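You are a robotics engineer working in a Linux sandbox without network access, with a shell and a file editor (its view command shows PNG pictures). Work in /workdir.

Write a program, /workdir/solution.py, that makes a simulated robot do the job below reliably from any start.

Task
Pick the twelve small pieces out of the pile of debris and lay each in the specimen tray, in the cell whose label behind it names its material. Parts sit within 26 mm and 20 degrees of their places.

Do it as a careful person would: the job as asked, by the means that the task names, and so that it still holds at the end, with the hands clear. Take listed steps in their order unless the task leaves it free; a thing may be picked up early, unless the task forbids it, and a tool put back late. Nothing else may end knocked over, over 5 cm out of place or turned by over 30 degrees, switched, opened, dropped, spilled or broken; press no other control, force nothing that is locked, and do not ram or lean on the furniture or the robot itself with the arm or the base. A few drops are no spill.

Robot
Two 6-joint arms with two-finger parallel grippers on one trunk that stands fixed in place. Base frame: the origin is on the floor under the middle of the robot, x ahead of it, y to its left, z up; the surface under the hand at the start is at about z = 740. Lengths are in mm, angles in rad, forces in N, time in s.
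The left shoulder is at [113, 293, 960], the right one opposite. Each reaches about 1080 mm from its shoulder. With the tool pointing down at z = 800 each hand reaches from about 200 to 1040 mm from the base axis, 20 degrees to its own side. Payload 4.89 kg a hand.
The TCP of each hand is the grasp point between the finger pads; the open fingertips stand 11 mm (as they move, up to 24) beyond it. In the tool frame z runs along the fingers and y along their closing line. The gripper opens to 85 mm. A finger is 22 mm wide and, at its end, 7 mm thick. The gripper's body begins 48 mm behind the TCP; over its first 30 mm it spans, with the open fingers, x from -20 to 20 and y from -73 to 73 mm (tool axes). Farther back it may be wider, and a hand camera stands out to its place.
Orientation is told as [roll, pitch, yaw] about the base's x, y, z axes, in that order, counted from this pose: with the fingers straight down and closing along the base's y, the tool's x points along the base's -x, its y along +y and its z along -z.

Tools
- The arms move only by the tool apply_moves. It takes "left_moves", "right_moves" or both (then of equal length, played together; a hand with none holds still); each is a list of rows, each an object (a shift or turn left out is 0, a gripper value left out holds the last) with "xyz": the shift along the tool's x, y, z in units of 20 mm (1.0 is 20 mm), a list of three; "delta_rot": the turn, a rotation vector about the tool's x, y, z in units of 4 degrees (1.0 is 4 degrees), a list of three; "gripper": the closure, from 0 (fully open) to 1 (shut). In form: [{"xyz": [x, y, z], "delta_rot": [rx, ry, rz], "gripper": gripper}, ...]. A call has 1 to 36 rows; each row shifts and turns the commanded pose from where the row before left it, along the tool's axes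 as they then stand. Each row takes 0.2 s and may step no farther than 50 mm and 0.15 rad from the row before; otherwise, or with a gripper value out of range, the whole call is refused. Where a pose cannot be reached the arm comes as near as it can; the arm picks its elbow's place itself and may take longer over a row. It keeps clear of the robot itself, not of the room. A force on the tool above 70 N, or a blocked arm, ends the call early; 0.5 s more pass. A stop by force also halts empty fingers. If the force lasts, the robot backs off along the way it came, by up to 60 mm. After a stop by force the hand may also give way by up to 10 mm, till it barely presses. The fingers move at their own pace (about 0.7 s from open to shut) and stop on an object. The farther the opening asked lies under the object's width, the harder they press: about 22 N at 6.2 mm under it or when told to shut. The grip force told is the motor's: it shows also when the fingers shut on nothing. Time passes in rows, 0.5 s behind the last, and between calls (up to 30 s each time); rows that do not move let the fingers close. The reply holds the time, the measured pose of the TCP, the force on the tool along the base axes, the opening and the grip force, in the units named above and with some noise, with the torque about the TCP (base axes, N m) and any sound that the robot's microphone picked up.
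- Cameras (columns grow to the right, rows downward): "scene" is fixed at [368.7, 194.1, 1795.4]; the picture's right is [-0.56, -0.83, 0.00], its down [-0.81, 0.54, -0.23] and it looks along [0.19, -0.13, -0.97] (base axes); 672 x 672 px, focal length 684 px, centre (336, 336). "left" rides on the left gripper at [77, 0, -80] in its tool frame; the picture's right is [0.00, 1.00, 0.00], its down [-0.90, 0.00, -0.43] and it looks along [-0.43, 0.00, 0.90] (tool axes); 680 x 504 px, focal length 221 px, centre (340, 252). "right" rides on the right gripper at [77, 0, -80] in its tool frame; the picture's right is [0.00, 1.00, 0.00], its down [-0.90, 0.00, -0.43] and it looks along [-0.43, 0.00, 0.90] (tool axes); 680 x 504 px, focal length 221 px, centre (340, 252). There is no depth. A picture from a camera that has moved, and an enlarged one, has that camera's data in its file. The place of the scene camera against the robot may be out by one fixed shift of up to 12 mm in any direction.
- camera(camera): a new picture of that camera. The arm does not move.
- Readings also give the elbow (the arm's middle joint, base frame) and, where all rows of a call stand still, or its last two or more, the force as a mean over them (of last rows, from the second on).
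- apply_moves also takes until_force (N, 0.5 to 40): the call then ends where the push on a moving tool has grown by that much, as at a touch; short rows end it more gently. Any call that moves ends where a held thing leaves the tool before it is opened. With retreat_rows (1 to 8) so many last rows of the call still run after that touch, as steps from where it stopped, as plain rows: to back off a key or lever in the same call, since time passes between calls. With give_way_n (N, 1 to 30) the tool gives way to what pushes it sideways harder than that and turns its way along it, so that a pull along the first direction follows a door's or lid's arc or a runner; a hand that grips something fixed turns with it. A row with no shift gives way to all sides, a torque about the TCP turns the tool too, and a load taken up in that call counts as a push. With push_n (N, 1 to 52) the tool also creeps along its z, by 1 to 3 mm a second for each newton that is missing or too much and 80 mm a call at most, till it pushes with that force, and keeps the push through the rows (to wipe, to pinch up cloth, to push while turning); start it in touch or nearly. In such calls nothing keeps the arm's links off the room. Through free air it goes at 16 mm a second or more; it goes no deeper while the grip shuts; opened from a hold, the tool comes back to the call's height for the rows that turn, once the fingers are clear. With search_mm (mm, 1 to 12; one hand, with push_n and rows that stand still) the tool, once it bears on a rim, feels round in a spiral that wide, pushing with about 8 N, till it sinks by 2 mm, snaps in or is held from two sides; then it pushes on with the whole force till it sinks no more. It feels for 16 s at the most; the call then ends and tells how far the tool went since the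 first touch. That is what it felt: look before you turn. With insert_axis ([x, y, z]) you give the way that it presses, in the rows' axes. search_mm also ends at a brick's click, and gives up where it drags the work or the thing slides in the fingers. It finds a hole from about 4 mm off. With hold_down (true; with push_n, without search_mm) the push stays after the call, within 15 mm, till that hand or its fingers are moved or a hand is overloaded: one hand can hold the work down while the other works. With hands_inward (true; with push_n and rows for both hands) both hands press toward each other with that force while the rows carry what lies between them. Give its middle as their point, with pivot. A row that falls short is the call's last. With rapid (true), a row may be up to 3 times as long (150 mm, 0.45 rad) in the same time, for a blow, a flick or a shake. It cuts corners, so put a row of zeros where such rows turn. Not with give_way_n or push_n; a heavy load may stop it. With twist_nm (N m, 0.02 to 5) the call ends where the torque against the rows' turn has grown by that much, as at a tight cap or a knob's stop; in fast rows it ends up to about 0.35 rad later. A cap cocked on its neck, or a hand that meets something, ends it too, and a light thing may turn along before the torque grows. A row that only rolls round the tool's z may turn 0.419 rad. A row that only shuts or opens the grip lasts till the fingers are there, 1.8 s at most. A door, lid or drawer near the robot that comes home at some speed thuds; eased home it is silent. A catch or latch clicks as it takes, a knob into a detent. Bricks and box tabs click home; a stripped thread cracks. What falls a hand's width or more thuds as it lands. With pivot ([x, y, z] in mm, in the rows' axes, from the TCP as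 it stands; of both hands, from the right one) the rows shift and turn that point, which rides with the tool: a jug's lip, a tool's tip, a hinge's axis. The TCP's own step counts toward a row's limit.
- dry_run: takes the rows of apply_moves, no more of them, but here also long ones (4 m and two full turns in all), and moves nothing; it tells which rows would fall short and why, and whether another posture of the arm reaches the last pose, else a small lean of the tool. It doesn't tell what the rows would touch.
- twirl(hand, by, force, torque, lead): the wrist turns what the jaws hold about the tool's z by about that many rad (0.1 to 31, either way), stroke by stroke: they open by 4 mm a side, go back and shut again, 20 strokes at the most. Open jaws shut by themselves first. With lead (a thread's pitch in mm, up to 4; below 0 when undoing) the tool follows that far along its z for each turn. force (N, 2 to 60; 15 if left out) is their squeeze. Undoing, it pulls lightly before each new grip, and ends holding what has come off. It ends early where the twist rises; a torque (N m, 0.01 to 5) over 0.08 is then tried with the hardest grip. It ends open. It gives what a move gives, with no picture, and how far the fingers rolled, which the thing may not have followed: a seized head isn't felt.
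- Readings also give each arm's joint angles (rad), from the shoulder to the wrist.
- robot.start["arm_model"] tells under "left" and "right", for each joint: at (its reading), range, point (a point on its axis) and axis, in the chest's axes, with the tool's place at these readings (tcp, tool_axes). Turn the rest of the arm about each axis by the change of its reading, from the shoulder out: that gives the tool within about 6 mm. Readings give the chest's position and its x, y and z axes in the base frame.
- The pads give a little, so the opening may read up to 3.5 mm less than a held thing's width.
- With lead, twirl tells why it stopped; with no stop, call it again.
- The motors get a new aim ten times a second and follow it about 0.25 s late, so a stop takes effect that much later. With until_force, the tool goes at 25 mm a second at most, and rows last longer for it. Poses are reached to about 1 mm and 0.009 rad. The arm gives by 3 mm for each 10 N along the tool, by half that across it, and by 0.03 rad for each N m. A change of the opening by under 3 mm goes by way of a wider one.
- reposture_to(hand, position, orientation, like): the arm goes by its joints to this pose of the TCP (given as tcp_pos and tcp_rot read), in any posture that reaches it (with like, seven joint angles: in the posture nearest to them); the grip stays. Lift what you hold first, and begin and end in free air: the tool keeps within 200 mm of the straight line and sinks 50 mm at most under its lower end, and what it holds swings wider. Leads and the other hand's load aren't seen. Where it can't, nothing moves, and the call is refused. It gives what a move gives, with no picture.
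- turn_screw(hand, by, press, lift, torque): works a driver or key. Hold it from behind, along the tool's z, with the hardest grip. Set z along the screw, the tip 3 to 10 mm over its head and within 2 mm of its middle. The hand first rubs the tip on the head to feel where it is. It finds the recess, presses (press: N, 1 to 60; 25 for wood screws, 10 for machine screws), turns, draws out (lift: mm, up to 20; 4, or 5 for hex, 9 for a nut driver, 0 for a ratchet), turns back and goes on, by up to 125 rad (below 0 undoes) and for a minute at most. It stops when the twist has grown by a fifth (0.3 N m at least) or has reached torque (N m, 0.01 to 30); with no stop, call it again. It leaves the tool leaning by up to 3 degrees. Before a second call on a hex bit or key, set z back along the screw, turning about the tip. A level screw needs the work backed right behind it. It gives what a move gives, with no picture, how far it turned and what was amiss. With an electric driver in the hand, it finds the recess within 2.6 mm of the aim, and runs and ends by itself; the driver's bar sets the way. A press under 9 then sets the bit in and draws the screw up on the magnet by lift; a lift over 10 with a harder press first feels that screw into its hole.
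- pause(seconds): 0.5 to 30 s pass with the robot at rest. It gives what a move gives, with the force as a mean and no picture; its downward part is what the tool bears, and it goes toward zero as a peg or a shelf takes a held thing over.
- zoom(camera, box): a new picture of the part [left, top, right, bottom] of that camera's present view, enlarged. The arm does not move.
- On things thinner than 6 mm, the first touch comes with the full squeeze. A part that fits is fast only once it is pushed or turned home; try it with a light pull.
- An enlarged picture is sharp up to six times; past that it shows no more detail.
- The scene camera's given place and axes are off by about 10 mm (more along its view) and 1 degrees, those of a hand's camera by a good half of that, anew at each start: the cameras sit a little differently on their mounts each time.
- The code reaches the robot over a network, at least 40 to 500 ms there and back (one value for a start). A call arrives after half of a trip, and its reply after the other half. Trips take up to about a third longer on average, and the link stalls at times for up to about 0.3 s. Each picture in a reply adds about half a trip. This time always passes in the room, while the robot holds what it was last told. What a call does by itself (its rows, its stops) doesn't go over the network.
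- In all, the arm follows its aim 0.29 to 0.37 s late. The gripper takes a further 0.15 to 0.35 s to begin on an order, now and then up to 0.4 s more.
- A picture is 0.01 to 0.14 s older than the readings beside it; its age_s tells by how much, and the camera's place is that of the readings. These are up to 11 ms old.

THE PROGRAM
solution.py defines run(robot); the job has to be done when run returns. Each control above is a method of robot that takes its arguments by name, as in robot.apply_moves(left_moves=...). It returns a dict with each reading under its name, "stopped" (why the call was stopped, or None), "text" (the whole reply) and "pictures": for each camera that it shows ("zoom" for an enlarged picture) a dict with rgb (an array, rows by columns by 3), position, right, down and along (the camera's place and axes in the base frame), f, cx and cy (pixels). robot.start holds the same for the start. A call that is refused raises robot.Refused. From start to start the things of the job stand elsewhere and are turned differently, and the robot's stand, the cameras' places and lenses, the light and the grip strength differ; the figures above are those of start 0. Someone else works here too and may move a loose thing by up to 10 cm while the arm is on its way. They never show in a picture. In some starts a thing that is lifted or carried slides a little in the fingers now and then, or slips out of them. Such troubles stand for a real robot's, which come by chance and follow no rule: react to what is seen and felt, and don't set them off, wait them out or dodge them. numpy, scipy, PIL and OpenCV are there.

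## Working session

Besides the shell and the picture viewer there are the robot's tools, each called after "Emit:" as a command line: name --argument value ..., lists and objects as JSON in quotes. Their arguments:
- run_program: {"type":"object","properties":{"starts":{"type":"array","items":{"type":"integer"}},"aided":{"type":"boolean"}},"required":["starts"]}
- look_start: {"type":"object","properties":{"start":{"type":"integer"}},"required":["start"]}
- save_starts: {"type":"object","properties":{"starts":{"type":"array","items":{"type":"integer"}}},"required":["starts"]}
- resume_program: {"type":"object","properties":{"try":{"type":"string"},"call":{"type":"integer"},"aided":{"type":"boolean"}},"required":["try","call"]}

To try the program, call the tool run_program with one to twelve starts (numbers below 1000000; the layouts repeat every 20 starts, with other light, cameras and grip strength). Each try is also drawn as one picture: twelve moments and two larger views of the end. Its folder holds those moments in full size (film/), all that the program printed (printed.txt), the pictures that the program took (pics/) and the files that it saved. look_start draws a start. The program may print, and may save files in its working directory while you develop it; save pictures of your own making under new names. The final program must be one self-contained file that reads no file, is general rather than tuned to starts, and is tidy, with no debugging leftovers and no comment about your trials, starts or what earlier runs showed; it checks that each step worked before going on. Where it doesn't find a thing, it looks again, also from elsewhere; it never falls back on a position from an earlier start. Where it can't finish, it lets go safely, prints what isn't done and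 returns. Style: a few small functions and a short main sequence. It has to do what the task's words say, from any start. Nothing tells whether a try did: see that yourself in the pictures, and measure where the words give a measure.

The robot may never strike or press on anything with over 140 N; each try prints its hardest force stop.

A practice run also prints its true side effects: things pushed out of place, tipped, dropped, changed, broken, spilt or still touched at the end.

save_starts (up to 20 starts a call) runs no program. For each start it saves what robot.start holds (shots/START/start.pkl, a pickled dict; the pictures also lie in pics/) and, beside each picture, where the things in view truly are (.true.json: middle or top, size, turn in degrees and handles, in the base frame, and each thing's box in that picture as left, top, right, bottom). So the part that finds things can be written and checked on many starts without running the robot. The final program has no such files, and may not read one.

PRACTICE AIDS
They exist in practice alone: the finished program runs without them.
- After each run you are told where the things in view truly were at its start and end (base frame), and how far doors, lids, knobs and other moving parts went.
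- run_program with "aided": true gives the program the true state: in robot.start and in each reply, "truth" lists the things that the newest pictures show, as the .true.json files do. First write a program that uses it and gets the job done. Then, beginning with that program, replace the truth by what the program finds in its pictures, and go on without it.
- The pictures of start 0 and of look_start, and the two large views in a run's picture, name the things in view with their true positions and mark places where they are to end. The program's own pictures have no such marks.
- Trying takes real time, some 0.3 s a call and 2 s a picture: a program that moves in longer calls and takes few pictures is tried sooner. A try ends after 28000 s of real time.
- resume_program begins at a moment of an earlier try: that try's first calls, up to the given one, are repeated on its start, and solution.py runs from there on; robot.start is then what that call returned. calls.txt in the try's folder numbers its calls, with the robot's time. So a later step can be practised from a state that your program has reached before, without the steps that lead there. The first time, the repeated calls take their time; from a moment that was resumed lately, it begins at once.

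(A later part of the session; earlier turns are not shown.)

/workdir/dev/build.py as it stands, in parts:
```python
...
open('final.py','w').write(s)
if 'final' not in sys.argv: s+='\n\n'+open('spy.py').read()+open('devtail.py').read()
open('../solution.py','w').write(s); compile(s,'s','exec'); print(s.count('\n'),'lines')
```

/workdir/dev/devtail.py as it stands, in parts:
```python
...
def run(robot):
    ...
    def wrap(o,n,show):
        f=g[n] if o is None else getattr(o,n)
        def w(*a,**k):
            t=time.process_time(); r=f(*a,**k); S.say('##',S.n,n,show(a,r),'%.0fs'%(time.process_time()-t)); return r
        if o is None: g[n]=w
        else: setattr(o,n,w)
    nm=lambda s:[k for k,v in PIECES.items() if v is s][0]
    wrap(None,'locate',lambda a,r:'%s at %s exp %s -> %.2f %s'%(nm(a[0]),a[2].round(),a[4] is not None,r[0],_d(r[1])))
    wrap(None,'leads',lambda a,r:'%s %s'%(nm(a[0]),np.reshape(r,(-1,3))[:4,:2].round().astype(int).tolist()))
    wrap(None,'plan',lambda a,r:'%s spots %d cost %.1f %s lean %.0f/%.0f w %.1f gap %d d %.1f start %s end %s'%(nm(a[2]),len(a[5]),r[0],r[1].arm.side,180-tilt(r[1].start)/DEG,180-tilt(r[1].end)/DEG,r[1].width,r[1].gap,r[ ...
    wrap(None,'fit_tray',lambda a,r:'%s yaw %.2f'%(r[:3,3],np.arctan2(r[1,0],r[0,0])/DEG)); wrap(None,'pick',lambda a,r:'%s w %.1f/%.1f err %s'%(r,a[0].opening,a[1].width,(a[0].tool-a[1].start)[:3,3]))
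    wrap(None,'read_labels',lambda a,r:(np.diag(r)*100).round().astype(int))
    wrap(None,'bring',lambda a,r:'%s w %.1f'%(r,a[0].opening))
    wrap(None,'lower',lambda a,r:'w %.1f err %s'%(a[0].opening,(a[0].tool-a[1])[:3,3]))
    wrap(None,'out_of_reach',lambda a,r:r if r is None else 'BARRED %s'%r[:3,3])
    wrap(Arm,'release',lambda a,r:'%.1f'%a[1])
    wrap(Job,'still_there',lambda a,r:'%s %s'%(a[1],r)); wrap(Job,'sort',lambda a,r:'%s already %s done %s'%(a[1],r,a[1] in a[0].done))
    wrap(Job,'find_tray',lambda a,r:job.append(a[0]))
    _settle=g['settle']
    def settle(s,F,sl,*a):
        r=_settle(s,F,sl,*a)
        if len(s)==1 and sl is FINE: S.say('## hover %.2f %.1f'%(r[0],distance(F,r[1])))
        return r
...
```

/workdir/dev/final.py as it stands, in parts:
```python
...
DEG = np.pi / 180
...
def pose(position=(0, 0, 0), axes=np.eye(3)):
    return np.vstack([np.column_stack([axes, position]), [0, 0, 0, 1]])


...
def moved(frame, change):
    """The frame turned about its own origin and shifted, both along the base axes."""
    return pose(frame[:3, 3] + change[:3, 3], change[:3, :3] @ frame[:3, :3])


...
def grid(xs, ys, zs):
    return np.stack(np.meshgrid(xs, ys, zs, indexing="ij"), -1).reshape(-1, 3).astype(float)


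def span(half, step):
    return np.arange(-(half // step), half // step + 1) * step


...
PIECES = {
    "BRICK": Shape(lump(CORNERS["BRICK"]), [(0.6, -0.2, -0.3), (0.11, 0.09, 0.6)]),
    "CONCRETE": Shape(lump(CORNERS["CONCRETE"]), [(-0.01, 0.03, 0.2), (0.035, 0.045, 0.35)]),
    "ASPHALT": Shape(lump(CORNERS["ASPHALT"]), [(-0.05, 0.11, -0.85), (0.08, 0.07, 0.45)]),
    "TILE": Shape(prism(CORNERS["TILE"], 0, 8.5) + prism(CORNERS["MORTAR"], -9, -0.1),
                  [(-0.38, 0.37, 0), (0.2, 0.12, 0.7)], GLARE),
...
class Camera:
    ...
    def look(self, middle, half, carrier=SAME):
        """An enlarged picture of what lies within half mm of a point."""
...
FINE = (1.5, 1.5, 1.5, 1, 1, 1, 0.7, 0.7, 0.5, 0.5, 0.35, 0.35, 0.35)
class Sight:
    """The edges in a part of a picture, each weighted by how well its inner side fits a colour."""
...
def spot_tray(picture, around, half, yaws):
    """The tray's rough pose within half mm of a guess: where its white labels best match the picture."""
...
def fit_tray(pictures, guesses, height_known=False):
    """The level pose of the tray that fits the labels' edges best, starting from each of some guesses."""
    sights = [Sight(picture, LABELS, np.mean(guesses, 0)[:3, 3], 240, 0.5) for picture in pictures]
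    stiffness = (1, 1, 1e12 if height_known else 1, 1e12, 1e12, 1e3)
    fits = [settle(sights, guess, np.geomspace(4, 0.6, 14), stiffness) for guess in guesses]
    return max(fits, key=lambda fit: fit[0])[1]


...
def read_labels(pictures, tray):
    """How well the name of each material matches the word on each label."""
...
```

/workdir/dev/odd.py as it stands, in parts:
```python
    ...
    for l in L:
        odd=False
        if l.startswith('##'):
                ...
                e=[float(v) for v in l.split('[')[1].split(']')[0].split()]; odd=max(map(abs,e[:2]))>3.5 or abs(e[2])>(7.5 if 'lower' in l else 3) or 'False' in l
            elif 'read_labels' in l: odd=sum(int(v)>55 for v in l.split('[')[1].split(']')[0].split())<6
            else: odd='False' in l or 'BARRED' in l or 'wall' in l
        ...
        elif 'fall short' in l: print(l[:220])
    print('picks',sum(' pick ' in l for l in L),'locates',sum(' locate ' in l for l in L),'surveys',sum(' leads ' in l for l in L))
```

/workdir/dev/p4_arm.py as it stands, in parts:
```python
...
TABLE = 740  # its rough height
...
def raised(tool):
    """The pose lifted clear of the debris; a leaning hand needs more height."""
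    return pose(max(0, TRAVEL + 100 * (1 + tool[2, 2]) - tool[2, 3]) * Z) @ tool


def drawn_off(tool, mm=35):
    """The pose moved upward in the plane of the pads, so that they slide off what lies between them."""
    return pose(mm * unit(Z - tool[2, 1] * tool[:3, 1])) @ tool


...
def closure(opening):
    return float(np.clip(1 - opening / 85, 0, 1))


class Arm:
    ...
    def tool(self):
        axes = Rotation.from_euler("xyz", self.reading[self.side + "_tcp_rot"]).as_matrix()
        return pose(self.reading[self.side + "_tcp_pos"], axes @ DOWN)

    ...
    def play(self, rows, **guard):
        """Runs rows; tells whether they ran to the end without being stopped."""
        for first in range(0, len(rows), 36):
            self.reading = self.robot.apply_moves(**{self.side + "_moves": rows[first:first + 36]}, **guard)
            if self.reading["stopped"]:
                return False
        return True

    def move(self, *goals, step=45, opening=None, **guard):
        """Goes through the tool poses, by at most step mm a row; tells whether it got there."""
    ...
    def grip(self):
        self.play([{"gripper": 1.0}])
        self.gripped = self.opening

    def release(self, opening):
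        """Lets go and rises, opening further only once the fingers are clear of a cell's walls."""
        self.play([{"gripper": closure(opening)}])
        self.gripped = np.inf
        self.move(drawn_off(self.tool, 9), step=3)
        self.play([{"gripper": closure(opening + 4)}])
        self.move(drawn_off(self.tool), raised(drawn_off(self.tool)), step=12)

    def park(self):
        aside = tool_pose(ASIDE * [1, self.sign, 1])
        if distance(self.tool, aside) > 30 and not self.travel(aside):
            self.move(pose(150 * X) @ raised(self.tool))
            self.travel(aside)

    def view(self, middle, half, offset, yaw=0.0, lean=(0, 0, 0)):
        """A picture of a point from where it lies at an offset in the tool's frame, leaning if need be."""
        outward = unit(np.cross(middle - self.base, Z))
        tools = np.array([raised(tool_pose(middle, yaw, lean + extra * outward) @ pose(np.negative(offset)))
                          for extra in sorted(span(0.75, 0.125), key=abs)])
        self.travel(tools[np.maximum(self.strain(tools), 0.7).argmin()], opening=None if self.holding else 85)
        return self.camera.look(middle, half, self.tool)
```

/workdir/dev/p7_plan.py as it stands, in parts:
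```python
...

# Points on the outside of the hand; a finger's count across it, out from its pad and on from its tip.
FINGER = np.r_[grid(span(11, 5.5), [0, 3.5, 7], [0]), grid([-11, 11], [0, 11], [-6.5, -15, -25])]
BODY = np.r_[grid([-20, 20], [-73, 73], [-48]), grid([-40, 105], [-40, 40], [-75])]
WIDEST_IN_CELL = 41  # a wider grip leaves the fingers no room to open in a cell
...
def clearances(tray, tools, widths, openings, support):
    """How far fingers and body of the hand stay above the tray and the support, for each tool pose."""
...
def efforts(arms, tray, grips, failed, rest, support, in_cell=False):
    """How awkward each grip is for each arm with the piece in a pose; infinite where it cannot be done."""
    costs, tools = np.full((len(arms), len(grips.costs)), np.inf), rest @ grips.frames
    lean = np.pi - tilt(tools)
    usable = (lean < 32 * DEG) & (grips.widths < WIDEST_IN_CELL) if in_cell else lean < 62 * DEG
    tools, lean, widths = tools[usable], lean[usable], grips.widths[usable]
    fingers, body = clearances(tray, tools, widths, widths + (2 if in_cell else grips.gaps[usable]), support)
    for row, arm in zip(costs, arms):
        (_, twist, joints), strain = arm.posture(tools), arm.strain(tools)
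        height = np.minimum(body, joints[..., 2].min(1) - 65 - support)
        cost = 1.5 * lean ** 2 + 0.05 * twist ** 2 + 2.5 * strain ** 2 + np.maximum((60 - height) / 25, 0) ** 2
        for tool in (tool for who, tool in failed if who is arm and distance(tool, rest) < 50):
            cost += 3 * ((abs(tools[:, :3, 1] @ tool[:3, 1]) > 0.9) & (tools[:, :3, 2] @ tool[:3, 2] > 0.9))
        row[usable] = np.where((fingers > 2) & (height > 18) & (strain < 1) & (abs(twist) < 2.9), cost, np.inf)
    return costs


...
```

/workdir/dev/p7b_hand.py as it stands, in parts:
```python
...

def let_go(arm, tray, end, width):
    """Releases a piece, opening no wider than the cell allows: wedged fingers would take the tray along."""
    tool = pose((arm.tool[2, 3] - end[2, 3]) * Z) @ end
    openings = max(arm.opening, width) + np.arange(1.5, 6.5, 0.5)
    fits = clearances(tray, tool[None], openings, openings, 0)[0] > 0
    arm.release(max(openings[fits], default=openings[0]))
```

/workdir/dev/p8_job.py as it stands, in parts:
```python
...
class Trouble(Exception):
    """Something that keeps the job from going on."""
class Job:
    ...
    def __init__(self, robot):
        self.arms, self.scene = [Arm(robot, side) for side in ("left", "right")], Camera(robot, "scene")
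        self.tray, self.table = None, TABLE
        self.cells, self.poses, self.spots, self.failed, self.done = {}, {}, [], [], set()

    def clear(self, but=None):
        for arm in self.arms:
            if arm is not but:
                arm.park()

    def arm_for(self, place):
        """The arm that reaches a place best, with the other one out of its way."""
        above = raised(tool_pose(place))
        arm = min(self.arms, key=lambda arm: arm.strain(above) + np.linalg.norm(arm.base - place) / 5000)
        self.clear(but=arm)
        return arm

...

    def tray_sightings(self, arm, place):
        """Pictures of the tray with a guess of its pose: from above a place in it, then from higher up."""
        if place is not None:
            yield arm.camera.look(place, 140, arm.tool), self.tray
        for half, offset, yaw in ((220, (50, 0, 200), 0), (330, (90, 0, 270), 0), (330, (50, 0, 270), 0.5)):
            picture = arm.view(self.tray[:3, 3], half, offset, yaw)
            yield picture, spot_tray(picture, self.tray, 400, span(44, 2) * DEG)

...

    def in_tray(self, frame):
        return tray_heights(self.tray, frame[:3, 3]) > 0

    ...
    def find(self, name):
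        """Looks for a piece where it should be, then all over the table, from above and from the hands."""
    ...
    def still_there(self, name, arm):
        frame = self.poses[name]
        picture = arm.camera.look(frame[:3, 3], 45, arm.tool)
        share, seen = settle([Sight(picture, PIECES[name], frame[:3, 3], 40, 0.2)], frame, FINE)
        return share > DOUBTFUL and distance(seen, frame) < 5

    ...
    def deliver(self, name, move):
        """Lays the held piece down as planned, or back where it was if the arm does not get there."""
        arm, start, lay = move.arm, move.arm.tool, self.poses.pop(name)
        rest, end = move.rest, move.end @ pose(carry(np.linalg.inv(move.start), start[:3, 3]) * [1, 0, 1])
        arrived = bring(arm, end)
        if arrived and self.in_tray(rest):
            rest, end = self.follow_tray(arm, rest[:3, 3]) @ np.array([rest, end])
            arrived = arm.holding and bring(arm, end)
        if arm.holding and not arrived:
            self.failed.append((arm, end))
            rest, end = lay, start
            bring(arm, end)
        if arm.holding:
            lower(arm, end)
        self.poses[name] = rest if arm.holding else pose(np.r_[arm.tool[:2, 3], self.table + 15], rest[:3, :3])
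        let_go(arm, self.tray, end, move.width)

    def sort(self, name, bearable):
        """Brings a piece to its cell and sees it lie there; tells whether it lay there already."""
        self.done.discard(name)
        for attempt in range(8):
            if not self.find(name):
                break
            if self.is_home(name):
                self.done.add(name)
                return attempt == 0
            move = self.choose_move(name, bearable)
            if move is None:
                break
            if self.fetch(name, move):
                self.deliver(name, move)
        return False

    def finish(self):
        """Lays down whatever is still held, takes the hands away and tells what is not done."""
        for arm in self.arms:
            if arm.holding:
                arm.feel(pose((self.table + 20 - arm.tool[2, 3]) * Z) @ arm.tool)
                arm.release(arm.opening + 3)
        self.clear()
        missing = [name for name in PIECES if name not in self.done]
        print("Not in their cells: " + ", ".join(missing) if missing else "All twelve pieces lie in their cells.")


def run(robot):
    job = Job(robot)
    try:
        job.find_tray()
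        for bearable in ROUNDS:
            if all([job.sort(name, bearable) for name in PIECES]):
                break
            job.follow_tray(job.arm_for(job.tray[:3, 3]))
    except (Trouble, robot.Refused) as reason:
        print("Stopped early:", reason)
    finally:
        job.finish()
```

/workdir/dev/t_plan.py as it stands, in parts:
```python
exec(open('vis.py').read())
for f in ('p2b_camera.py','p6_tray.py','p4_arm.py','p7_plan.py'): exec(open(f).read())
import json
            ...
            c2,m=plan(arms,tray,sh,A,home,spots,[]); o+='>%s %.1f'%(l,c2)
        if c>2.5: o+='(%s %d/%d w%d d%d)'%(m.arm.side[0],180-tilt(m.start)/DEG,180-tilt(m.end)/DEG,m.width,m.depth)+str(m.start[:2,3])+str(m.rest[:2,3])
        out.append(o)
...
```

View /workdir/dev/a.png

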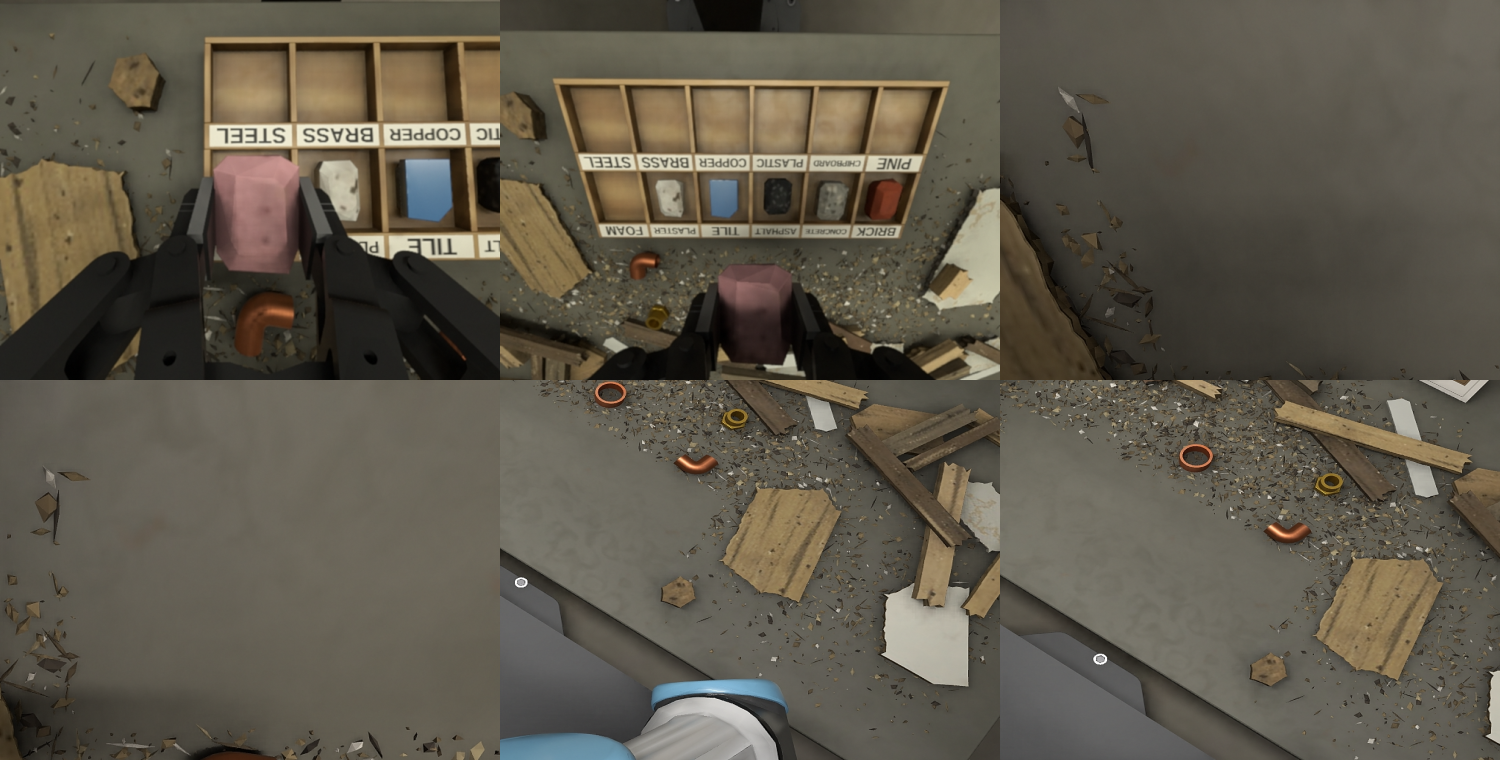

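```bash
cd /workdir/dev; python - <<'EOF'
def sub(f,*pairs):
    s=open(f).read()
    for a,b in zip(pairs[::2],pairs[1::2]):
        assert s.count(a)==1,(f,a,s.count(a))
        s=s.replace(a,b)
    open(f,'w').write(s)
def between(f,a,b,new):
    s=open(f).read(); i=s.index(a); j=s.index(b,i) if b else len(s)
    open(f,'w').write(s[:i]+new+s[j:])
open('ed.py','w').write('''def sub(f,*pairs):
    s=open(f).read()
    for a,b in zip(pairs[::2],pairs[1::2]):
        assert s.count(a)==1,(f,a,s.count(a))
        s=s.replace(a,b)
    open(f,'w').write(s)
def between(f,a,b,new):
    s=open(f).read(); i=s.index(a); j=s.index(b,i) if b else len(s)
    open(f,'w').write(s[:i]+new+s[j:])
''')
between('p4_arm.py','    def release(','    def park(','''    def release(self, opening):
        """Lets go and rises. Fingers that stall or catch in a cell close again and open higher up."""
        for _ in range(5):
            self.play([{"gripper": closure(opening)}])
            if self.opening > opening - 0.7 and self.move(drawn_off(self.tool, 24), step=3, until_force=2.5):
                break
            self.grip()
            self.move(drawn_off(self.tool, 4))
        else:
            self.play([{"gripper": closure(opening)}])
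        self.gripped = np.inf
        self.move(raised(self.tool), step=15)

''')
sub('p7_plan.py','''# Points on the outside of the hand; a finger's count across it, out from its pad and on from its tip.
FINGER = np.r_[grid(span(11, 5.5), [0, 3.5, 7], [0]), grid([-11, 11], [0, 11], [-6.5, -15, -25])]
''','''# Points on the outside of the hand. A finger tapers; its points count across it, out from its pad
# and on from its tip.
FINGER = np.r_[grid(span(11, 5.5), [0, 4], [0]),
               [(x, 7.5 + 0.28 * back, -back) for x in (-11, 11) for back in range(0, 26, 2)]]
''','widths + (2 if in_cell','widths + (1 if in_cell')
between('p7b_hand.py','def let_go(',None,'''def let_go(arm, tray, end, width):
    """Releases a piece from just high enough for the fingers to open between a cell's walls."""
    openings = np.full(8, max(arm.opening, width) + 4)
    tools = np.array([pose((arm.tool[2, 3] + lift - end[2, 3]) * Z) @ end for lift in range(8)])
    lift = (clearances(tray, tools, openings, openings, 0)[0] > 1).argmax()
    if lift:
        arm.move(pose(lift * Z) @ arm.tool)
    arm.release(openings[0])
''')
between('p8_job.py','    def tray_sightings(','    def in_tray(','''    def tray_sightings(self):
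        """Pictures with a guess of the tray's pose: as the cameras stand, then from a hand high above it."""
        middle = self.tray[:3, 3]
        yield self.scene.look(middle, 240), self.tray
        arm = self.working or self.arm_for(middle)
        yield arm.camera.look(np.r_[arm.tool[:2, 3], middle[2]], 140, arm.tool), self.tray
        for half, offset, yaw in ((220, (50, 0, 180), 0), (330, (90, 0, 270), 0), (330, (50, 0, 270), 0.5)):
            picture = arm.view(middle, half, offset, yaw)
            yield picture, spot_tray(picture, self.tray, 400, span(44, 2) * DEG)

    def follow_tray(self):
        """Makes sure of the tray's pose by reading some of its labels again; gives how it has moved."""
        for picture, guess in self.tray_sightings():
            tray = fit_tray([picture], [guess], height_known=True)
            matches = read_labels([picture], tray)[range(len(PIECES)), list(self.cells.values())]
            if (matches > 0.68).sum() >= 3:
                change = tray @ np.linalg.inv(self.tray)
                self.poses.update({name: change @ frame for name, frame in self.poses.items() if self.in_tray(frame)})
                self.tray = tray
                return change
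        raise Trouble("the tray was lost from sight")

''')
sub('p8_job.py','self.tray, self.table = None, TABLE','self.working, self.tray, self.table = None, None, TABLE',
'''    def clear(self, but=None):
''','''    def clear(self, but=None):
        """Parks the arms, except one that is to work."""
        self.working = but
''','self.follow_tray(arm, rest[:3, 3]) @','self.follow_tray() @',
'''            if not self.find(name):
                break
''','''            self.follow_tray()
            if not self.find(name):
                break
''','''            job.follow_tray(job.arm_for(job.tray[:3, 3]))
''','',
'''        share, seen = settle([Sight(picture, PIECES[name], frame[:3, 3], 40, 0.2)], frame, FINE)
''','''        sight = Sight(picture, PIECES[name], frame[:3, 3], 40, 0.2)
        share, seen = settle([sight], frame, FINE, (0.5, 0.5, 1e3, 200, 200, 200))
''','arm.release(arm.opening + 3)','arm.release(arm.opening + 4)')
sub('devtail.py',"wrap(None,'fit_tray',lambda a,r:'%s yaw %.2f'%(r[:3,3],np.arctan2(r[1,0],r[0,0])/DEG))","wrap(None,'fit_tray',lambda a,r:'%s yaw %.2f true %s'%(r[:3,3],np.arctan2(r[1,0],r[0,0])/DEG,[S.truth.get('specimen tray',{}).get(k) for k in('centre','yaw')]))")
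sub('odd.py',"odd=sum(int(v)>55 for v in l.split('[')[1].split(']')[0].split())<6","odd=False","print('picks',","print('labels',sum(' read_labels ' in l for l in L),'picks',")
EOF
sed -i 's/if c>2.5: o+=/if c>4.5 or l in("CHIPBOARD","FOAM","PLASTIC") and s<3: o+=/' t_plan.py
export OMP_NUM_THREADS=1 OPENBLAS_NUM_THREADS=1; (python t_plan.py 0 1 2 3 4 5 6 7 8 9 > o0.txt 2>&1 & python t_plan.py 10 11 12 13 14 15 16 17 18 19 > o1.txt 2>&1; wait); cat o0.txt o1.txt; python build.py
```

```text
0 [450.  50.] 0.2 0.3 0.7 0.1 0.0 0.8(l 15/15 w36 d9)[424. 487.][ 484. -118.] 0.5 1.6(r 15/15 w36 d3)[ 374. -290.][402. 150.] 0.0(l 0/0 w40 d8)[595.  86.][402.  84.] 0.5 0.0 0.6 3s
1 [400. -50.] 0.2 2.7 2.4 0.3 0.1 1.6(l 15/15 w36 d9)[350. 370.][ 434. -218.] 0.6 2.6(r 15/15 w36 d3)[ 346. -329.][352.  50.] 0.0(l 0/0 w40 d8)[551. -90.][352. -16.] 0.4 0.5 5.2>STEEL 3.5(l 15/15 w30 d2)[332. 248.][570.  -9.] 4s
2 [350. -50.] 0.6 0.0 3.5 0.1 0.4 inf>FOAM 5.1(l 30/30 w47 d9)[314. 401.][515.  90.] inf>PINE 9.6(l 60/30 w51 d3)[402. 363.][515.  90.] 2.2(r 15/15 w36 d3)[ 302. -300.][302.  50.] 0.0(r 0/0 w40 d8)[470.   1.][302. -16.] 0.4 1.0 inf>STEEL 4.6(l 29/29 w30 d0)[303. 288.][499. -72.] 10s
3 [400. 100.] 3.0 0.1 0.8 0.0 0.3 1.3 0.6 0.8 0.0 0.4 0.0 0.8 2s
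4 [350.  -0.] 1.0 0.5 3.2 0.2 0.2 4.1>FOAM 4.1 0.5 inf>CHIPBOARD 5.1(r 30/30 w45 d0)[ 300. -295.][532.  64.] 0.0 0.4 0.7 inf>STEEL 4.5(l 30/29 w30 d0)[288. 248.][514. 146.] 10s
5 [550.  -0.] 0.1 0.0 0.0 0.0 0.1 0.0 0.3 0.1 0.0 0.4 0.0 0.0 2s
6 [ 700. -100.] 0.2 0.2 0.0 0.6 0.5 2.9 0.1 0.0 0.4 0.4 0.0 0.4 3s
7 [450. 100.] 0.7 0.0 0.9 0.1 0.0 0.4 0.4 1.2 0.0 0.4 0.0 0.7 3s
8 [400.  -0.] 0.4 0.4 inf>ASPHALT 5.3(r 30/30 w42 d4)[ 308. -387.][588. -44.] 0.0 0.0 3.3 0.7 2.8 0.0 0.4 0.8 3.5 6s
9 [ 350. -100.] 0.3 0.1 2.5 1.0 0.2 4.0 0.0 inf>CHIPBOARD 4.5(r 30/30 w36 d0)[ 296. -399.][ 514. -302.] 0.0 0.5 0.7 inf>STEEL 5.4(l 29/30 w30 d0)[309. 411.][ 526. -149.] 6s
10 [750.  -0.] 1.5 0.3 0.0 0.7 0.9 1.3 0.0 0.3 3.6 0.9 0.6 0.3 3s
11 [350.   0.] 1.8 1.1 2.7 0.2 0.2 inf>FOAM 4.8(l 30/30 w36 d9)[275. 455.][542.   9.] 2.3 2.9 0.0 0.5 0.1 inf>STEEL 4.3(l 15/15 w30 d2)[287. 253.][542.   9.] 9s
12 [ 400. -150.] 0.2 0.0 0.8 0.2 0.2 inf>FOAM 4.0(l 30/30 w36 d9)[350. 364.][576.  39.] 1.0 1.8 0.0 0.7 0.5 1.3 6s
13 [400. -50.] 1.6 0.5 2.2 0.7 0.0 2.4 0.1 1.8 0.0 0.6 1.0 5.2>STEEL 3.1(l 0/0 w30 d5)[446. 364.][ 546. -229.] 5s
14 [400.  50.] 0.1 1.1 1.1 0.3 0.3 2.9 2.1 inf>CHIPBOARD 4.6(r 30/30 w36 d0)[ 344. -390.][ 580. -108.] 0.0 0.3 0.5 2.0 5s
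15 [650.   0.] 0.4 0.1 0.4 0.0 0.2 0.3 0.0 0.2 0.0 0.5 0.0 0.0 3s
16 [400.  50.] 1.4 0.9 0.7 0.1 0.1 4.1>FOAM 4.0 0.6 3.1 0.0 0.5 0.0 1.2 7s
17 [350.  50.] 1.9 2.7 4.4>ASPHALT 4.4 0.0 0.3 2.5 1.5 inf>CHIPBOARD 4.4(r 15/15 w36 d3)[ 301. -212.][512.  50.] 0.0 0.4 0.0 3.6 7s
18 [700. -50.] 0.3 0.0 0.4 0.2 0.4 1.5 0.3 1.0 2.2 0.5 0.0 0.3 3s
19 [450.   0.] 0.3 0.4 1.1 1.0 0.1 2.1 0.2 0.4 0.0 0.4 0.0 1.7 2s
1139 lines
```

Emit:
run_program --starts '[17,11,8,10,6,14]' --aided true

```text
start 17: the program ran to its end; ended at 1036 s after 525 calls; force stops 0; side effects: none; picture: runs/014_start17/film.png
truly, at the start (base frame, mm): brick lump middle [470.0, -306.0, 764.0], turned 151.0 degrees; concrete lump middle [335.0, 542.0, 755.0], turned -88.0 degrees; asphalt lump middle [276.0, -370.0, 753.0], turned -145.0 degrees; tile shard middle [499.0, 136.0, 749.0], turned 1.0 degrees; plaster chunk middle [536.0, -17.0, 752.0], turned -164.0 degrees; insulation chunk middle [277.0, 315.0, 756.0], turned -5.0 degrees; pine stub middle [500.0, 347.0, 764.0], turned 162.0 degrees; chipboard corner middle [296.0, -211.0, 749.0], turned 165.0 degrees; waste pipe ring middle [512.0, 50.0, 752.0], turned -11.0 degrees; copper elbow middle [478.0, -112.0, 751.0], turned -99.0 degrees; brass fitting middle [576.0, -104.0, 754.0], turned -128.0 degrees; rusty nut middle [268.0, 518.0, 749.0], turned -53.0 degrees; old slat middle [705.0, 347.0, 788.0], turned -144.0 degrees; long pine slat middle [674.0, 345.0, 773.0], turned -42.0 degrees; old slat middle [714.0, 367.0, 773.0], turned -51.0 degrees; plywood slab middle [692.0, 377.0, 758.0], turned -96.0 degrees
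truly, at the end (base frame, mm): brick lump middle [383.0, 217.0, 763.0], turned 0.0 degrees; concrete lump middle [383.0, 150.0, 763.0], turned 0.0 degrees; asphalt lump middle [379.0, 83.0, 761.0], turned 0.0 degrees; tile shard middle [383.0, 16.0, 757.0], turned 0.0 degrees; plaster chunk middle [383.0, -50.0, 760.0], turned 2.0 degrees; insulation chunk middle [386.0, -117.0, 764.0], turned 1.0 degrees; pine stub middle [301.0, 218.0, 760.0], turned 0.0 degrees; chipboard corner middle [300.0, 150.0, 757.0], turned 0.0 degrees; waste pipe ring middle [301.0, 84.0, 760.0], turned -30.0 degrees; copper elbow middle [305.0, 16.0, 759.0], turned -6.0 degrees; brass fitting middle [300.0, -50.0, 762.0], turned -59.0 degrees; rusty nut middle [301.0, -118.0, 757.0], turned 0.0 degrees; plastic moulding middle [489.0, 577.0, 779.0], turned -115.0 degrees; old slat middle [496.0, 579.0, 770.0], turned -109.0 degrees; plywood slab middle [459.0, 581.0, 758.0], turned -1.0 degrees; plasterboard slab middle [455.0, 568.0, 746.0], turned -13.0 degrees
All twelve pieces lie in their cells.

start 11: the program ran to its end; ended at 1132 s after 516 calls; force stops 0; side effects: none; picture: runs/014_start11/film.png
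truly, at the start (base frame, mm): brick lump middle [389.0, -247.0, 760.0], turned -114.0 degrees; concrete lump middle [380.0, 386.0, 768.0], turned 130.0 degrees; asphalt lump middle [284.0, -390.0, 753.0], turned -28.0 degrees; tile shard middle [507.0, 207.0, 749.0], turned -130.0 degrees; plaster chunk middle [542.0, 9.0, 752.0], turned -90.0 degrees; insulation chunk middle [270.0, 451.0, 756.0], turned -143.0 degrees; pine stub middle [381.0, 268.0, 752.0], turned -159.0 degrees; chipboard corner middle [309.0, -283.0, 749.0], turned -17.0 degrees; waste pipe ring middle [484.0, 127.0, 752.0], turned -129.0 degrees; copper elbow middle [482.0, -120.0, 751.0], turned 67.0 degrees; brass fitting middle [556.0, -145.0, 754.0], turned 89.0 degrees; rusty nut middle [283.0, 257.0, 749.0], turned 108.0 degrees; old slat middle [705.0, 297.0, 788.0], turned -144.0 degrees; long pine slat middle [674.0, 295.0, 773.0], turned -42.0 degrees; old slat middle [714.0, 317.0, 773.0], turned -51.0 degrees; plywood slab middle [692.0, 327.0, 758.0], turned -96.0 degrees
truly, at the end (base frame, mm): brick lump middle [383.0, 167.0, 763.0], turned 0.0 degrees; concrete lump middle [380.0, 100.0, 763.0], turned 0.0 degrees; asphalt lump middle [386.0, 33.0, 761.0], turned -1.0 degrees; tile shard middle [383.0, -34.0, 757.0], turned 0.0 degrees; plaster chunk middle [383.0, -101.0, 760.0], turned 2.0 degrees; insulation chunk middle [384.0, -168.0, 764.0], turned 2.0 degrees; pine stub middle [301.0, 166.0, 760.0], turned 0.0 degrees; chipboard corner middle [302.0, 100.0, 757.0], turned 0.0 degrees; waste pipe ring middle [302.0, 33.0, 760.0], turned -150.0 degrees; copper elbow middle [302.0, -35.0, 759.0], turned 1.0 degrees; brass fitting middle [301.0, -102.0, 762.0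], turned 60.0 degrees; rusty nut middle [302.0, -168.0, 757.0], turned 120.0 degrees; plastic moulding middle [489.0, 527.0, 779.0], turned -115.0 degrees; old slat middle [496.0, 529.0, 770.0], turned -109.0 degrees; plywood slab middle [459.0, 531.0, 758.0], turned -1.0 degrees; faced slab middle [429.0, -518.0, 746.0], turned -151.0 degrees
All twelve pieces lie in their cells.

start 8: the program ran to its end; ended at 1085 s after 562 calls; force stops 0; side effects: none; picture: runs/014_start8/film.png
truly, at the start (base frame, mm): brick lump middle [457.0, -246.0, 760.0], turned 83.0 degrees; concrete lump middle [419.0, 360.0, 768.0], turned 28.0 degrees; asphalt lump middle [299.0, -387.0, 753.0], turned 92.0 degrees; tile shard middle [563.0, 159.0, 749.0], turned 42.0 degrees; plaster chunk middle [588.0, -44.0, 752.0], turned 10.0 degrees; insulation chunk middle [333.0, 447.0, 756.0], turned -63.0 degrees; pine stub middle [421.0, 276.0, 764.0], turned -144.0 degrees; chipboard corner middle [350.0, -275.0, 749.0], turned 116.0 degrees; waste pipe ring middle [545.0, 75.0, 752.0], turned -44.0 degrees; copper elbow middle [588.0, -169.0, 751.0], turned 100.0 degrees; brass fitting middle [356.0, -356.0, 754.0], turned -54.0 degrees; rusty nut middle [304.0, 336.0, 749.0], turned 160.0 degrees; old slat middle [755.0, 297.0, 788.0], turned -144.0 degrees; long pine slat middle [724.0, 295.0, 773.0], turned -42.0 degrees; old slat middle [764.0, 317.0, 773.0], turned -51.0 degrees; old slat middle [653.0, -378.0, 776.0], turned -113.0 degrees
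truly, at the end (base frame, mm): brick lump middle [431.0, 168.0, 763.0], turned 0.0 degrees; concrete lump middle [434.0, 101.0, 763.0], turned 0.0 degrees; asphalt lump middle [434.0, 34.0, 761.0], turned -2.0 degrees; tile shard middle [435.0, -33.0, 757.0], turned 0.0 degrees; plaster chunk middle [434.0, -100.0, 760.0], turned 1.0 degrees; insulation chunk middle [437.0, -167.0, 764.0], turned 2.0 degrees; pine stub middle [351.0, 167.0, 760.0], turned 0.0 degrees; chipboard corner middle [352.0, 101.0, 757.0], turned 0.0 degrees; waste pipe ring middle [352.0, 34.0, 760.0], turned -30.0 degrees; copper elbow middle [352.0, -37.0, 759.0], turned 4.0 degrees; brass fitting middle [352.0, -101.0, 762.0], turned -60.0 degrees; rusty nut middle [352.0, -168.0, 757.0], turned -120.0 degrees; plastic moulding middle [539.0, 527.0, 779.0], turned -115.0 degrees; plywood slab middle [509.0, 531.0, 758.0], turned -1.0 degrees; old slat middle [546.0, 529.0, 770.0], turned -109.0 degrees; faced slab middle [479.0, -518.0, 746.0], turned -151.0 degrees
All twelve pieces lie in their cells.

start 10: the program ran to its end; ended at 1067 s after 512 calls; force stops 0; side effects: none; picture: runs/014_start10/film.png
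truly, at the start (base frame, mm): brick lump middle [744.0, -428.0, 755.0], turned -140.0 degrees; concrete lump middle [769.0, 327.0, 762.0], turned 144.0 degrees; asphalt lump middle [668.0, -413.0, 753.0], turned -48.0 degrees; tile shard middle [910.0, 124.0, 749.0], turned 27.0 degrees; plaster chunk middle [881.0, 26.0, 752.0], turned 43.0 degrees; insulation chunk middle [652.0, 298.0, 756.0], turned -49.0 degrees; pine stub middle [753.0, 417.0, 752.0], turned 56.0 degrees; chipboard corner middle [684.0, -257.0, 749.0], turned -163.0 degrees; waste pipe ring middle [946.0, 45.0, 752.0], turned -94.0 degrees; copper elbow middle [903.0, -159.0, 751.0], turned 176.0 degrees; brass fitting middle [918.0, -67.0, 754.0], turned 10.0 degrees; rusty nut middle [678.0, 461.0, 749.0], turned 128.0 degrees; plasterboard slab middle [884.0, 319.0, 746.0], turned 0.0 degrees; specimen tray middle [749.0, 0.0, 752.0], turned -90.0 degrees; plywood slab middle [860.0, -308.0, 745.0], turned -170.0 degrees; faced slab middle [830.0, -517.0, 746.0], turned -151.0 degrees
truly, at the end (base frame, mm): brick lump middle [782.0, 168.0, 763.0], turned 0.0 degrees; concrete lump middle [782.0, 101.0, 763.0], turned 0.0 degrees; asphalt lump middle [784.0, 34.0, 761.0], turned -1.0 degrees; tile shard middle [784.0, -34.0, 757.0], turned 0.0 degrees; plaster chunk middle [784.0, -100.0, 760.0], turned 2.0 degrees; insulation chunk middle [784.0, -168.0, 764.0], turned 2.0 degrees; pine stub middle [701.0, 168.0, 760.0], turned 0.0 degrees; chipboard corner middle [700.0, 101.0, 757.0], turned 0.0 degrees; waste pipe ring middle [701.0, 33.0, 760.0], turned -64.0 degrees; copper elbow middle [701.0, -34.0, 759.0], turned 5.0 degrees; brass fitting middle [701.0, -100.0, 762.0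], turned 0.0 degrees; rusty nut middle [700.0, -167.0, 757.0], turned 60.0 degrees
All twelve pieces lie in their cells.

start 6: the program ran to its end; ended at 1039 s after 480 calls; force stops 0; side effects: none; picture: runs/014_start6/film.png
truly, at the start (base frame, mm): brick lump middle [723.0, -438.0, 761.0], turned 94.0 degrees; concrete lump middle [640.0, 287.0, 755.0], turned 111.0 degrees; asphalt lump middle [618.0, -505.0, 753.0], turned -63.0 degrees; tile shard middle [858.0, 91.0, 749.0], turned -89.0 degrees; plaster chunk middle [891.0, -71.0, 752.0], turned 58.0 degrees; insulation chunk middle [598.0, 369.0, 756.0], turned -170.0 degrees; pine stub middle [658.0, 438.0, 752.0], turned 101.0 degrees; chipboard corner middle [650.0, -348.0, 749.0], turned 4.0 degrees; waste pipe ring middle [825.0, 3.0, 752.0], turned 0.0 degrees; copper elbow middle [876.0, -173.0, 751.0], turned -84.0 degrees; brass fitting middle [863.0, -251.0, 754.0], turned -141.0 degrees; rusty nut middle [692.0, 373.0, 749.0], turned -165.0 degrees; plasterboard slab middle [792.0, 258.0, 746.0], turned -10.0 degrees; specimen tray middle [700.0, -50.0, 752.0], turned -90.0 degrees; plastic moulding middle [839.0, 477.0, 779.0], turned -115.0 degrees; plasterboard slab middle [805.0, 468.0, 746.0], turned -13.0 degrees
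truly, at the end (base frame, mm): brick lump middle [731.0, 117.0, 763.0], turned 0.0 degrees; concrete lump middle [732.0, 51.0, 763.0], turned -1.0 degrees; asphalt lump middle [734.0, -16.0, 761.0], turned -1.0 degrees; tile shard middle [734.0, -84.0, 757.0], turned 1.0 degrees; plaster chunk middle [733.0, -150.0, 760.0], turned 0.0 degrees; insulation chunk middle [734.0, -218.0, 764.0], turned 2.0 degrees; pine stub middle [651.0, 118.0, 760.0], turned 0.0 degrees; chipboard corner middle [651.0, 51.0, 757.0], turned 0.0 degrees; waste pipe ring middle [652.0, -17.0, 760.0], turned -31.0 degrees; copper elbow middle [654.0, -86.0, 759.0], turned -6.0 degrees; brass fitting middle [651.0, -149.0, 762.0], turned -120.0 degrees; rusty nut middle [652.0, -217.0, 757.0], turned -180.0 degrees
All twelve pieces lie in their cells.

start 14: the program ran to its end; ended at 1028 s after 514 calls; force stops 0; side effects: none; picture: runs/014_start14/film.png
truly, at the start (base frame, mm): brick lump middle [555.0, -236.0, 764.0], turned -110.0 degrees; concrete lump middle [396.0, 399.0, 768.0], turned -72.0 degrees; asphalt lump middle [364.0, -333.0, 753.0], turned 169.0 degrees; tile shard middle [534.0, 192.0, 749.0], turned 172.0 degrees; plaster chunk middle [566.0, 18.0, 752.0], turned 174.0 degrees; insulation chunk middle [317.0, 377.0, 756.0], turned 57.0 degrees; pine stub middle [411.0, 468.0, 752.0], turned -176.0 degrees; chipboard corner middle [338.0, -399.0, 749.0], turned -123.0 degrees; waste pipe ring middle [577.0, 92.0, 752.0], turned 48.0 degrees; copper elbow middle [577.0, -112.0, 751.0], turned -91.0 degrees; brass fitting middle [321.0, -198.0, 754.0], turned 91.0 degrees; rusty nut middle [319.0, 294.0, 749.0], turned -91.0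 degrees; old slat middle [755.0, 347.0, 788.0], turned -144.0 degrees; long pine slat middle [724.0, 345.0, 773.0], turned -42.0 degrees; old slat middle [764.0, 367.0, 773.0], turned -51.0 degrees; plywood slab middle [742.0, 377.0, 758.0], turned -96.0 degrees
truly, at the end (base frame, mm): brick lump middle [433.0, 218.0, 763.0], turned 0.0 degrees; concrete lump middle [431.0, 151.0, 763.0], turned 0.0 degrees; asphalt lump middle [436.0, 85.0, 761.0], turned -1.0 degrees; tile shard middle [435.0, 17.0, 757.0], turned 0.0 degrees; plaster chunk middle [435.0, -50.0, 760.0], turned 2.0 degrees; insulation chunk middle [436.0, -118.0, 764.0], turned 1.0 degrees; pine stub middle [352.0, 217.0, 760.0], turned 0.0 degrees; chipboard corner middle [353.0, 150.0, 757.0], turned 0.0 degrees; waste pipe ring middle [351.0, 85.0, 760.0], turned 30.0 degrees; copper elbow middle [352.0, 15.0, 759.0], turned 4.0 degrees; brass fitting middle [351.0, -50.0, 762.0], turned 60.0 degrees; rusty nut middle [352.0, -118.0, 757.0], turned -60.0 degrees; plastic moulding middle [539.0, 577.0, 779.0], turned -115.0 degrees; plywood slab middle [509.0, 581.0, 758.0], turned -1.0 degrees; old slat middle [546.0, 579.0, 770.0], turned -109.0 degrees; plasterboard slab middle [505.0, 568.0, 746.0], turned -13.0 degrees
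All twelve pieces lie in their cells.
```

```bash
cd /workdir/dev; python odd.py 014 | cut -c1-250
```

```text
===== ../runs/014_start10
91 locate CONCRETE at [783. 101. 762.] exp True -> 0.46 [781.3 100.6 763. ] yaw 0 tilt 1 2s <CONCRETE>
128 locate ASPHALT at [783.  34. 760.] exp True -> 0.49 [783.8  33.3 761. ] yaw -1 tilt 0 2s <ASPHALT>
132 locate ASPHALT at [784.  33. 761.] exp True -> 0.49 [783.9  33.5 760.9] yaw -1 tilt 1 1s <ASPHALT>
262 locate PINE at [701. 168. 759.] exp True -> 0.48 [700.6 167.7 759.3] yaw -0 tilt 1 1s <PINE>
445 locate CONCRETE at [782. 100. 763.] exp True -> 0.47 [781.3 100.4 762.8] yaw 1 tilt 0 2s <STEEL>
454 locate ASPHALT at [784.  34. 761.] exp True -> 0.48 [783.9  33.3 761.2] yaw -1 tilt 0 2s <STEEL>
458 locate ASPHALT at [784.  33. 761.] exp True -> 0.49 [784.   33.3 760.8] yaw -1 tilt 1 1s <STEEL>
wall 1473.8945643901825 cpu 129.224607235 <STEEL>
labels 51 picks 12 locates 44 surveys 12
===== ../runs/014_start11
71 locate CONCRETE at [541.   9. 753.] exp False -> 0.30 [543.7   9.4 752.6] yaw 90 tilt 2 2s <BRICK>
202 plan FOAM spots 0 cost inf left lean 0/0 w 36.3 gap 12 d 12.0 start [269. 451. 766.] end [ 382. -168.  774.] 0s <FOAM>
202 plan FOAM spots 4 cost 4.8 left lean 30/30 w 36.3 gap 12 d 9.5 start [275. 455. 767.] end [542.   2. 767.] 1s <FOAM>
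255 pick True w 27.8/26.8 err [-0.6 -0.   9.4] 0s <PINE>
414 plan STEEL spots 0 cost inf left lean 0/0 w 30.0 gap 12 d 5.0 start [282. 257. 767.] end [ 301. -168.  775.] 0s <STEEL>
414 plan STEEL spots 11 cost 4.4 left lean 15/15 w 30.0 gap 12 d 2.5 start [286. 253. 769.] end [547.   9. 769.] 2s <STEEL>
wall 1510.7316658496857 cpu 122.060610939 <STEEL>
labels 57 picks 14 locates 39 surveys 12
===== ../runs/014_start14
263 plan CHIPBOARD spots 0 cost inf left lean 1/0 w 36.4 gap 12 d 5.5 start [ 339. -399.  767.] end [352. 151. 774.] 0s <CHIPBOARD>
263 plan CHIPBOARD spots 6 cost 4.6 right lean 30/30 w 36.4 gap 12 d 0.5 start [ 345. -390.  769.] end [566.  29. 768.] 1s <CHIPBOARD>
454 locate ASPHALT at [435.  85. 761.] exp True -> 0.48 [435.9  84.6 760.9] yaw -1 tilt 0 2s <STEEL>
458 locate ASPHALT at [436.  85. 761.] exp True -> 0.49 [435.8  84.6 760.9] yaw -2 tilt 0 2s <STEEL>
wall 1425.0781252384186 cpu 128.177234419 <STEEL>
labels 61 picks 13 locates 39 surveys 12
===== ../runs/014_start17
92 locate CONCRETE at [383. 150. 763.] exp True -> 0.46 [382.9 150.  763.2] yaw 0 tilt 0 1s <CONCRETE>
96 locate CONCRETE at [383. 150. 763.] exp True -> 0.47 [383.2 149.9 762.9] yaw 0 tilt 1 1s <CONCRETE>
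106 plan ASPHALT spots 0 cost 4.4 right lean 30/30 w 34.0 gap 12 d 4.0 start [ 283. -365.  770.] end [371.  83. 777.] 0s <ASPHALT>
106 plan ASPHALT spots 2 cost 4.4 right lean 30/30 w 34.0 gap 12 d 4.0 start [ 283. -365.  770.] end [371.  83. 777.] 1s <ASPHALT>
256 locate PINE at [301. 217. 760.] exp True -> 0.45 [300.8 217.8 759.7] yaw -0 tilt 2 1s <PINE>
270 plan CHIPBOARD spots 0 cost inf left lean 1/0 w 36.4 gap 12 d 5.5 start [ 296. -211.  767.] end [301. 150. 775.] 0s <CHIPBOARD>
270 plan CHIPBOARD spots 6 cost 4.4 right lean 14/15 w 36.4 gap 12 d 3.0 start [ 301. -212.  769.] end [536. -12. 769.] 1s <CHIPBOARD>
310 locate CHIPBOARD at [301. 150. 757.] exp True -> 0.49 [300.2 150.2 758.5] yaw 0 tilt 0 1s <CHIPBOARD>
435 locate STEEL at [ 301. -118.  757.] exp True -> 0.46 [ 300.7 -118.   756.9] yaw 180 tilt 180 1s <STEEL>
439 locate STEEL at [ 301. -118.  757.] exp True -> 0.47 [ 300.9 -117.9  756.3] yaw 0 tilt 1 1s <STEEL>
450 locate CONCRETE at [383. 150. 763.] exp True -> 0.48 [383.1 150.  763.3] yaw 0 tilt 0 2s <STEEL>
454 locate CONCRETE at [383. 150. 763.] exp True -> 0.48 [383.3 149.9 762.4] yaw 0 tilt 0 1s <STEEL>
485 locate PINE at [301. 217. 760.] exp True -> 0.46 [300.7 217.8 759.9] yaw -0 tilt 1 2s <STEEL>
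494 locate CHIPBOARD at [300. 150. 758.] exp True -> 0.49 [300.  150.2 758.2] yaw 0 tilt 0 1s <STEEL>
520 locate STEEL at [ 301. -118.  756.] exp True -> 0.46 [ 300.6 -118.1  756.8] yaw 60 tilt 1 1s <STEEL>
524 locate STEEL at [ 301. -118.  757.] exp True -> 0.49 [ 300.9 -117.9  756. ] yaw 0 tilt 1 1s <STEEL>
wall 1423.6779954433441 cpu 134.184954313 <STEEL>
labels 55 picks 13 locates 46 surveys 12
===== ../runs/014_start6
277 lower w 36.8 err [0.7 0.9 7.6] 0s <CHIPBOARD>
wall 1420.936188697815 cpu 124.029528085 <STEEL>
labels 59 picks 12 locates 37 surveys 12
===== ../runs/014_start8
104 plan ASPHALT spots 0 cost inf left lean 1/0 w 34.0 gap 12 d 9.0 start [ 300. -387.  767.] end [433.  33. 775.] 0s <ASPHALT>
104 plan ASPHALT spots 1 cost 8.9 right lean 31/30 w 42.7 gap 12 d 4.0 start [ 309. -387.  768.] end [ 307. -391.  768.] 0s <ASPHALT>
104 sort ASPHALT already False done False 5s <ASPHALT>
407 plan ASPHALT spots 0 cost inf left lean 0/0 w 34.0 gap 12 d 9.0 start [ 300. -387.  767.] end [434.  33. 775.] 0s <ASPHALT>
407 plan ASPHALT spots 10 cost 5.3 right lean 30/30 w 42.7 gap 12 d 4.0 start [ 309. -387.  768.] end [596. -49. 768.] 3s <ASPHALT>
wall 1478.1611037254333 cpu 145.114881482 <ASPHALT>
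labels 66 picks 13 locates 49 surveys 12
```

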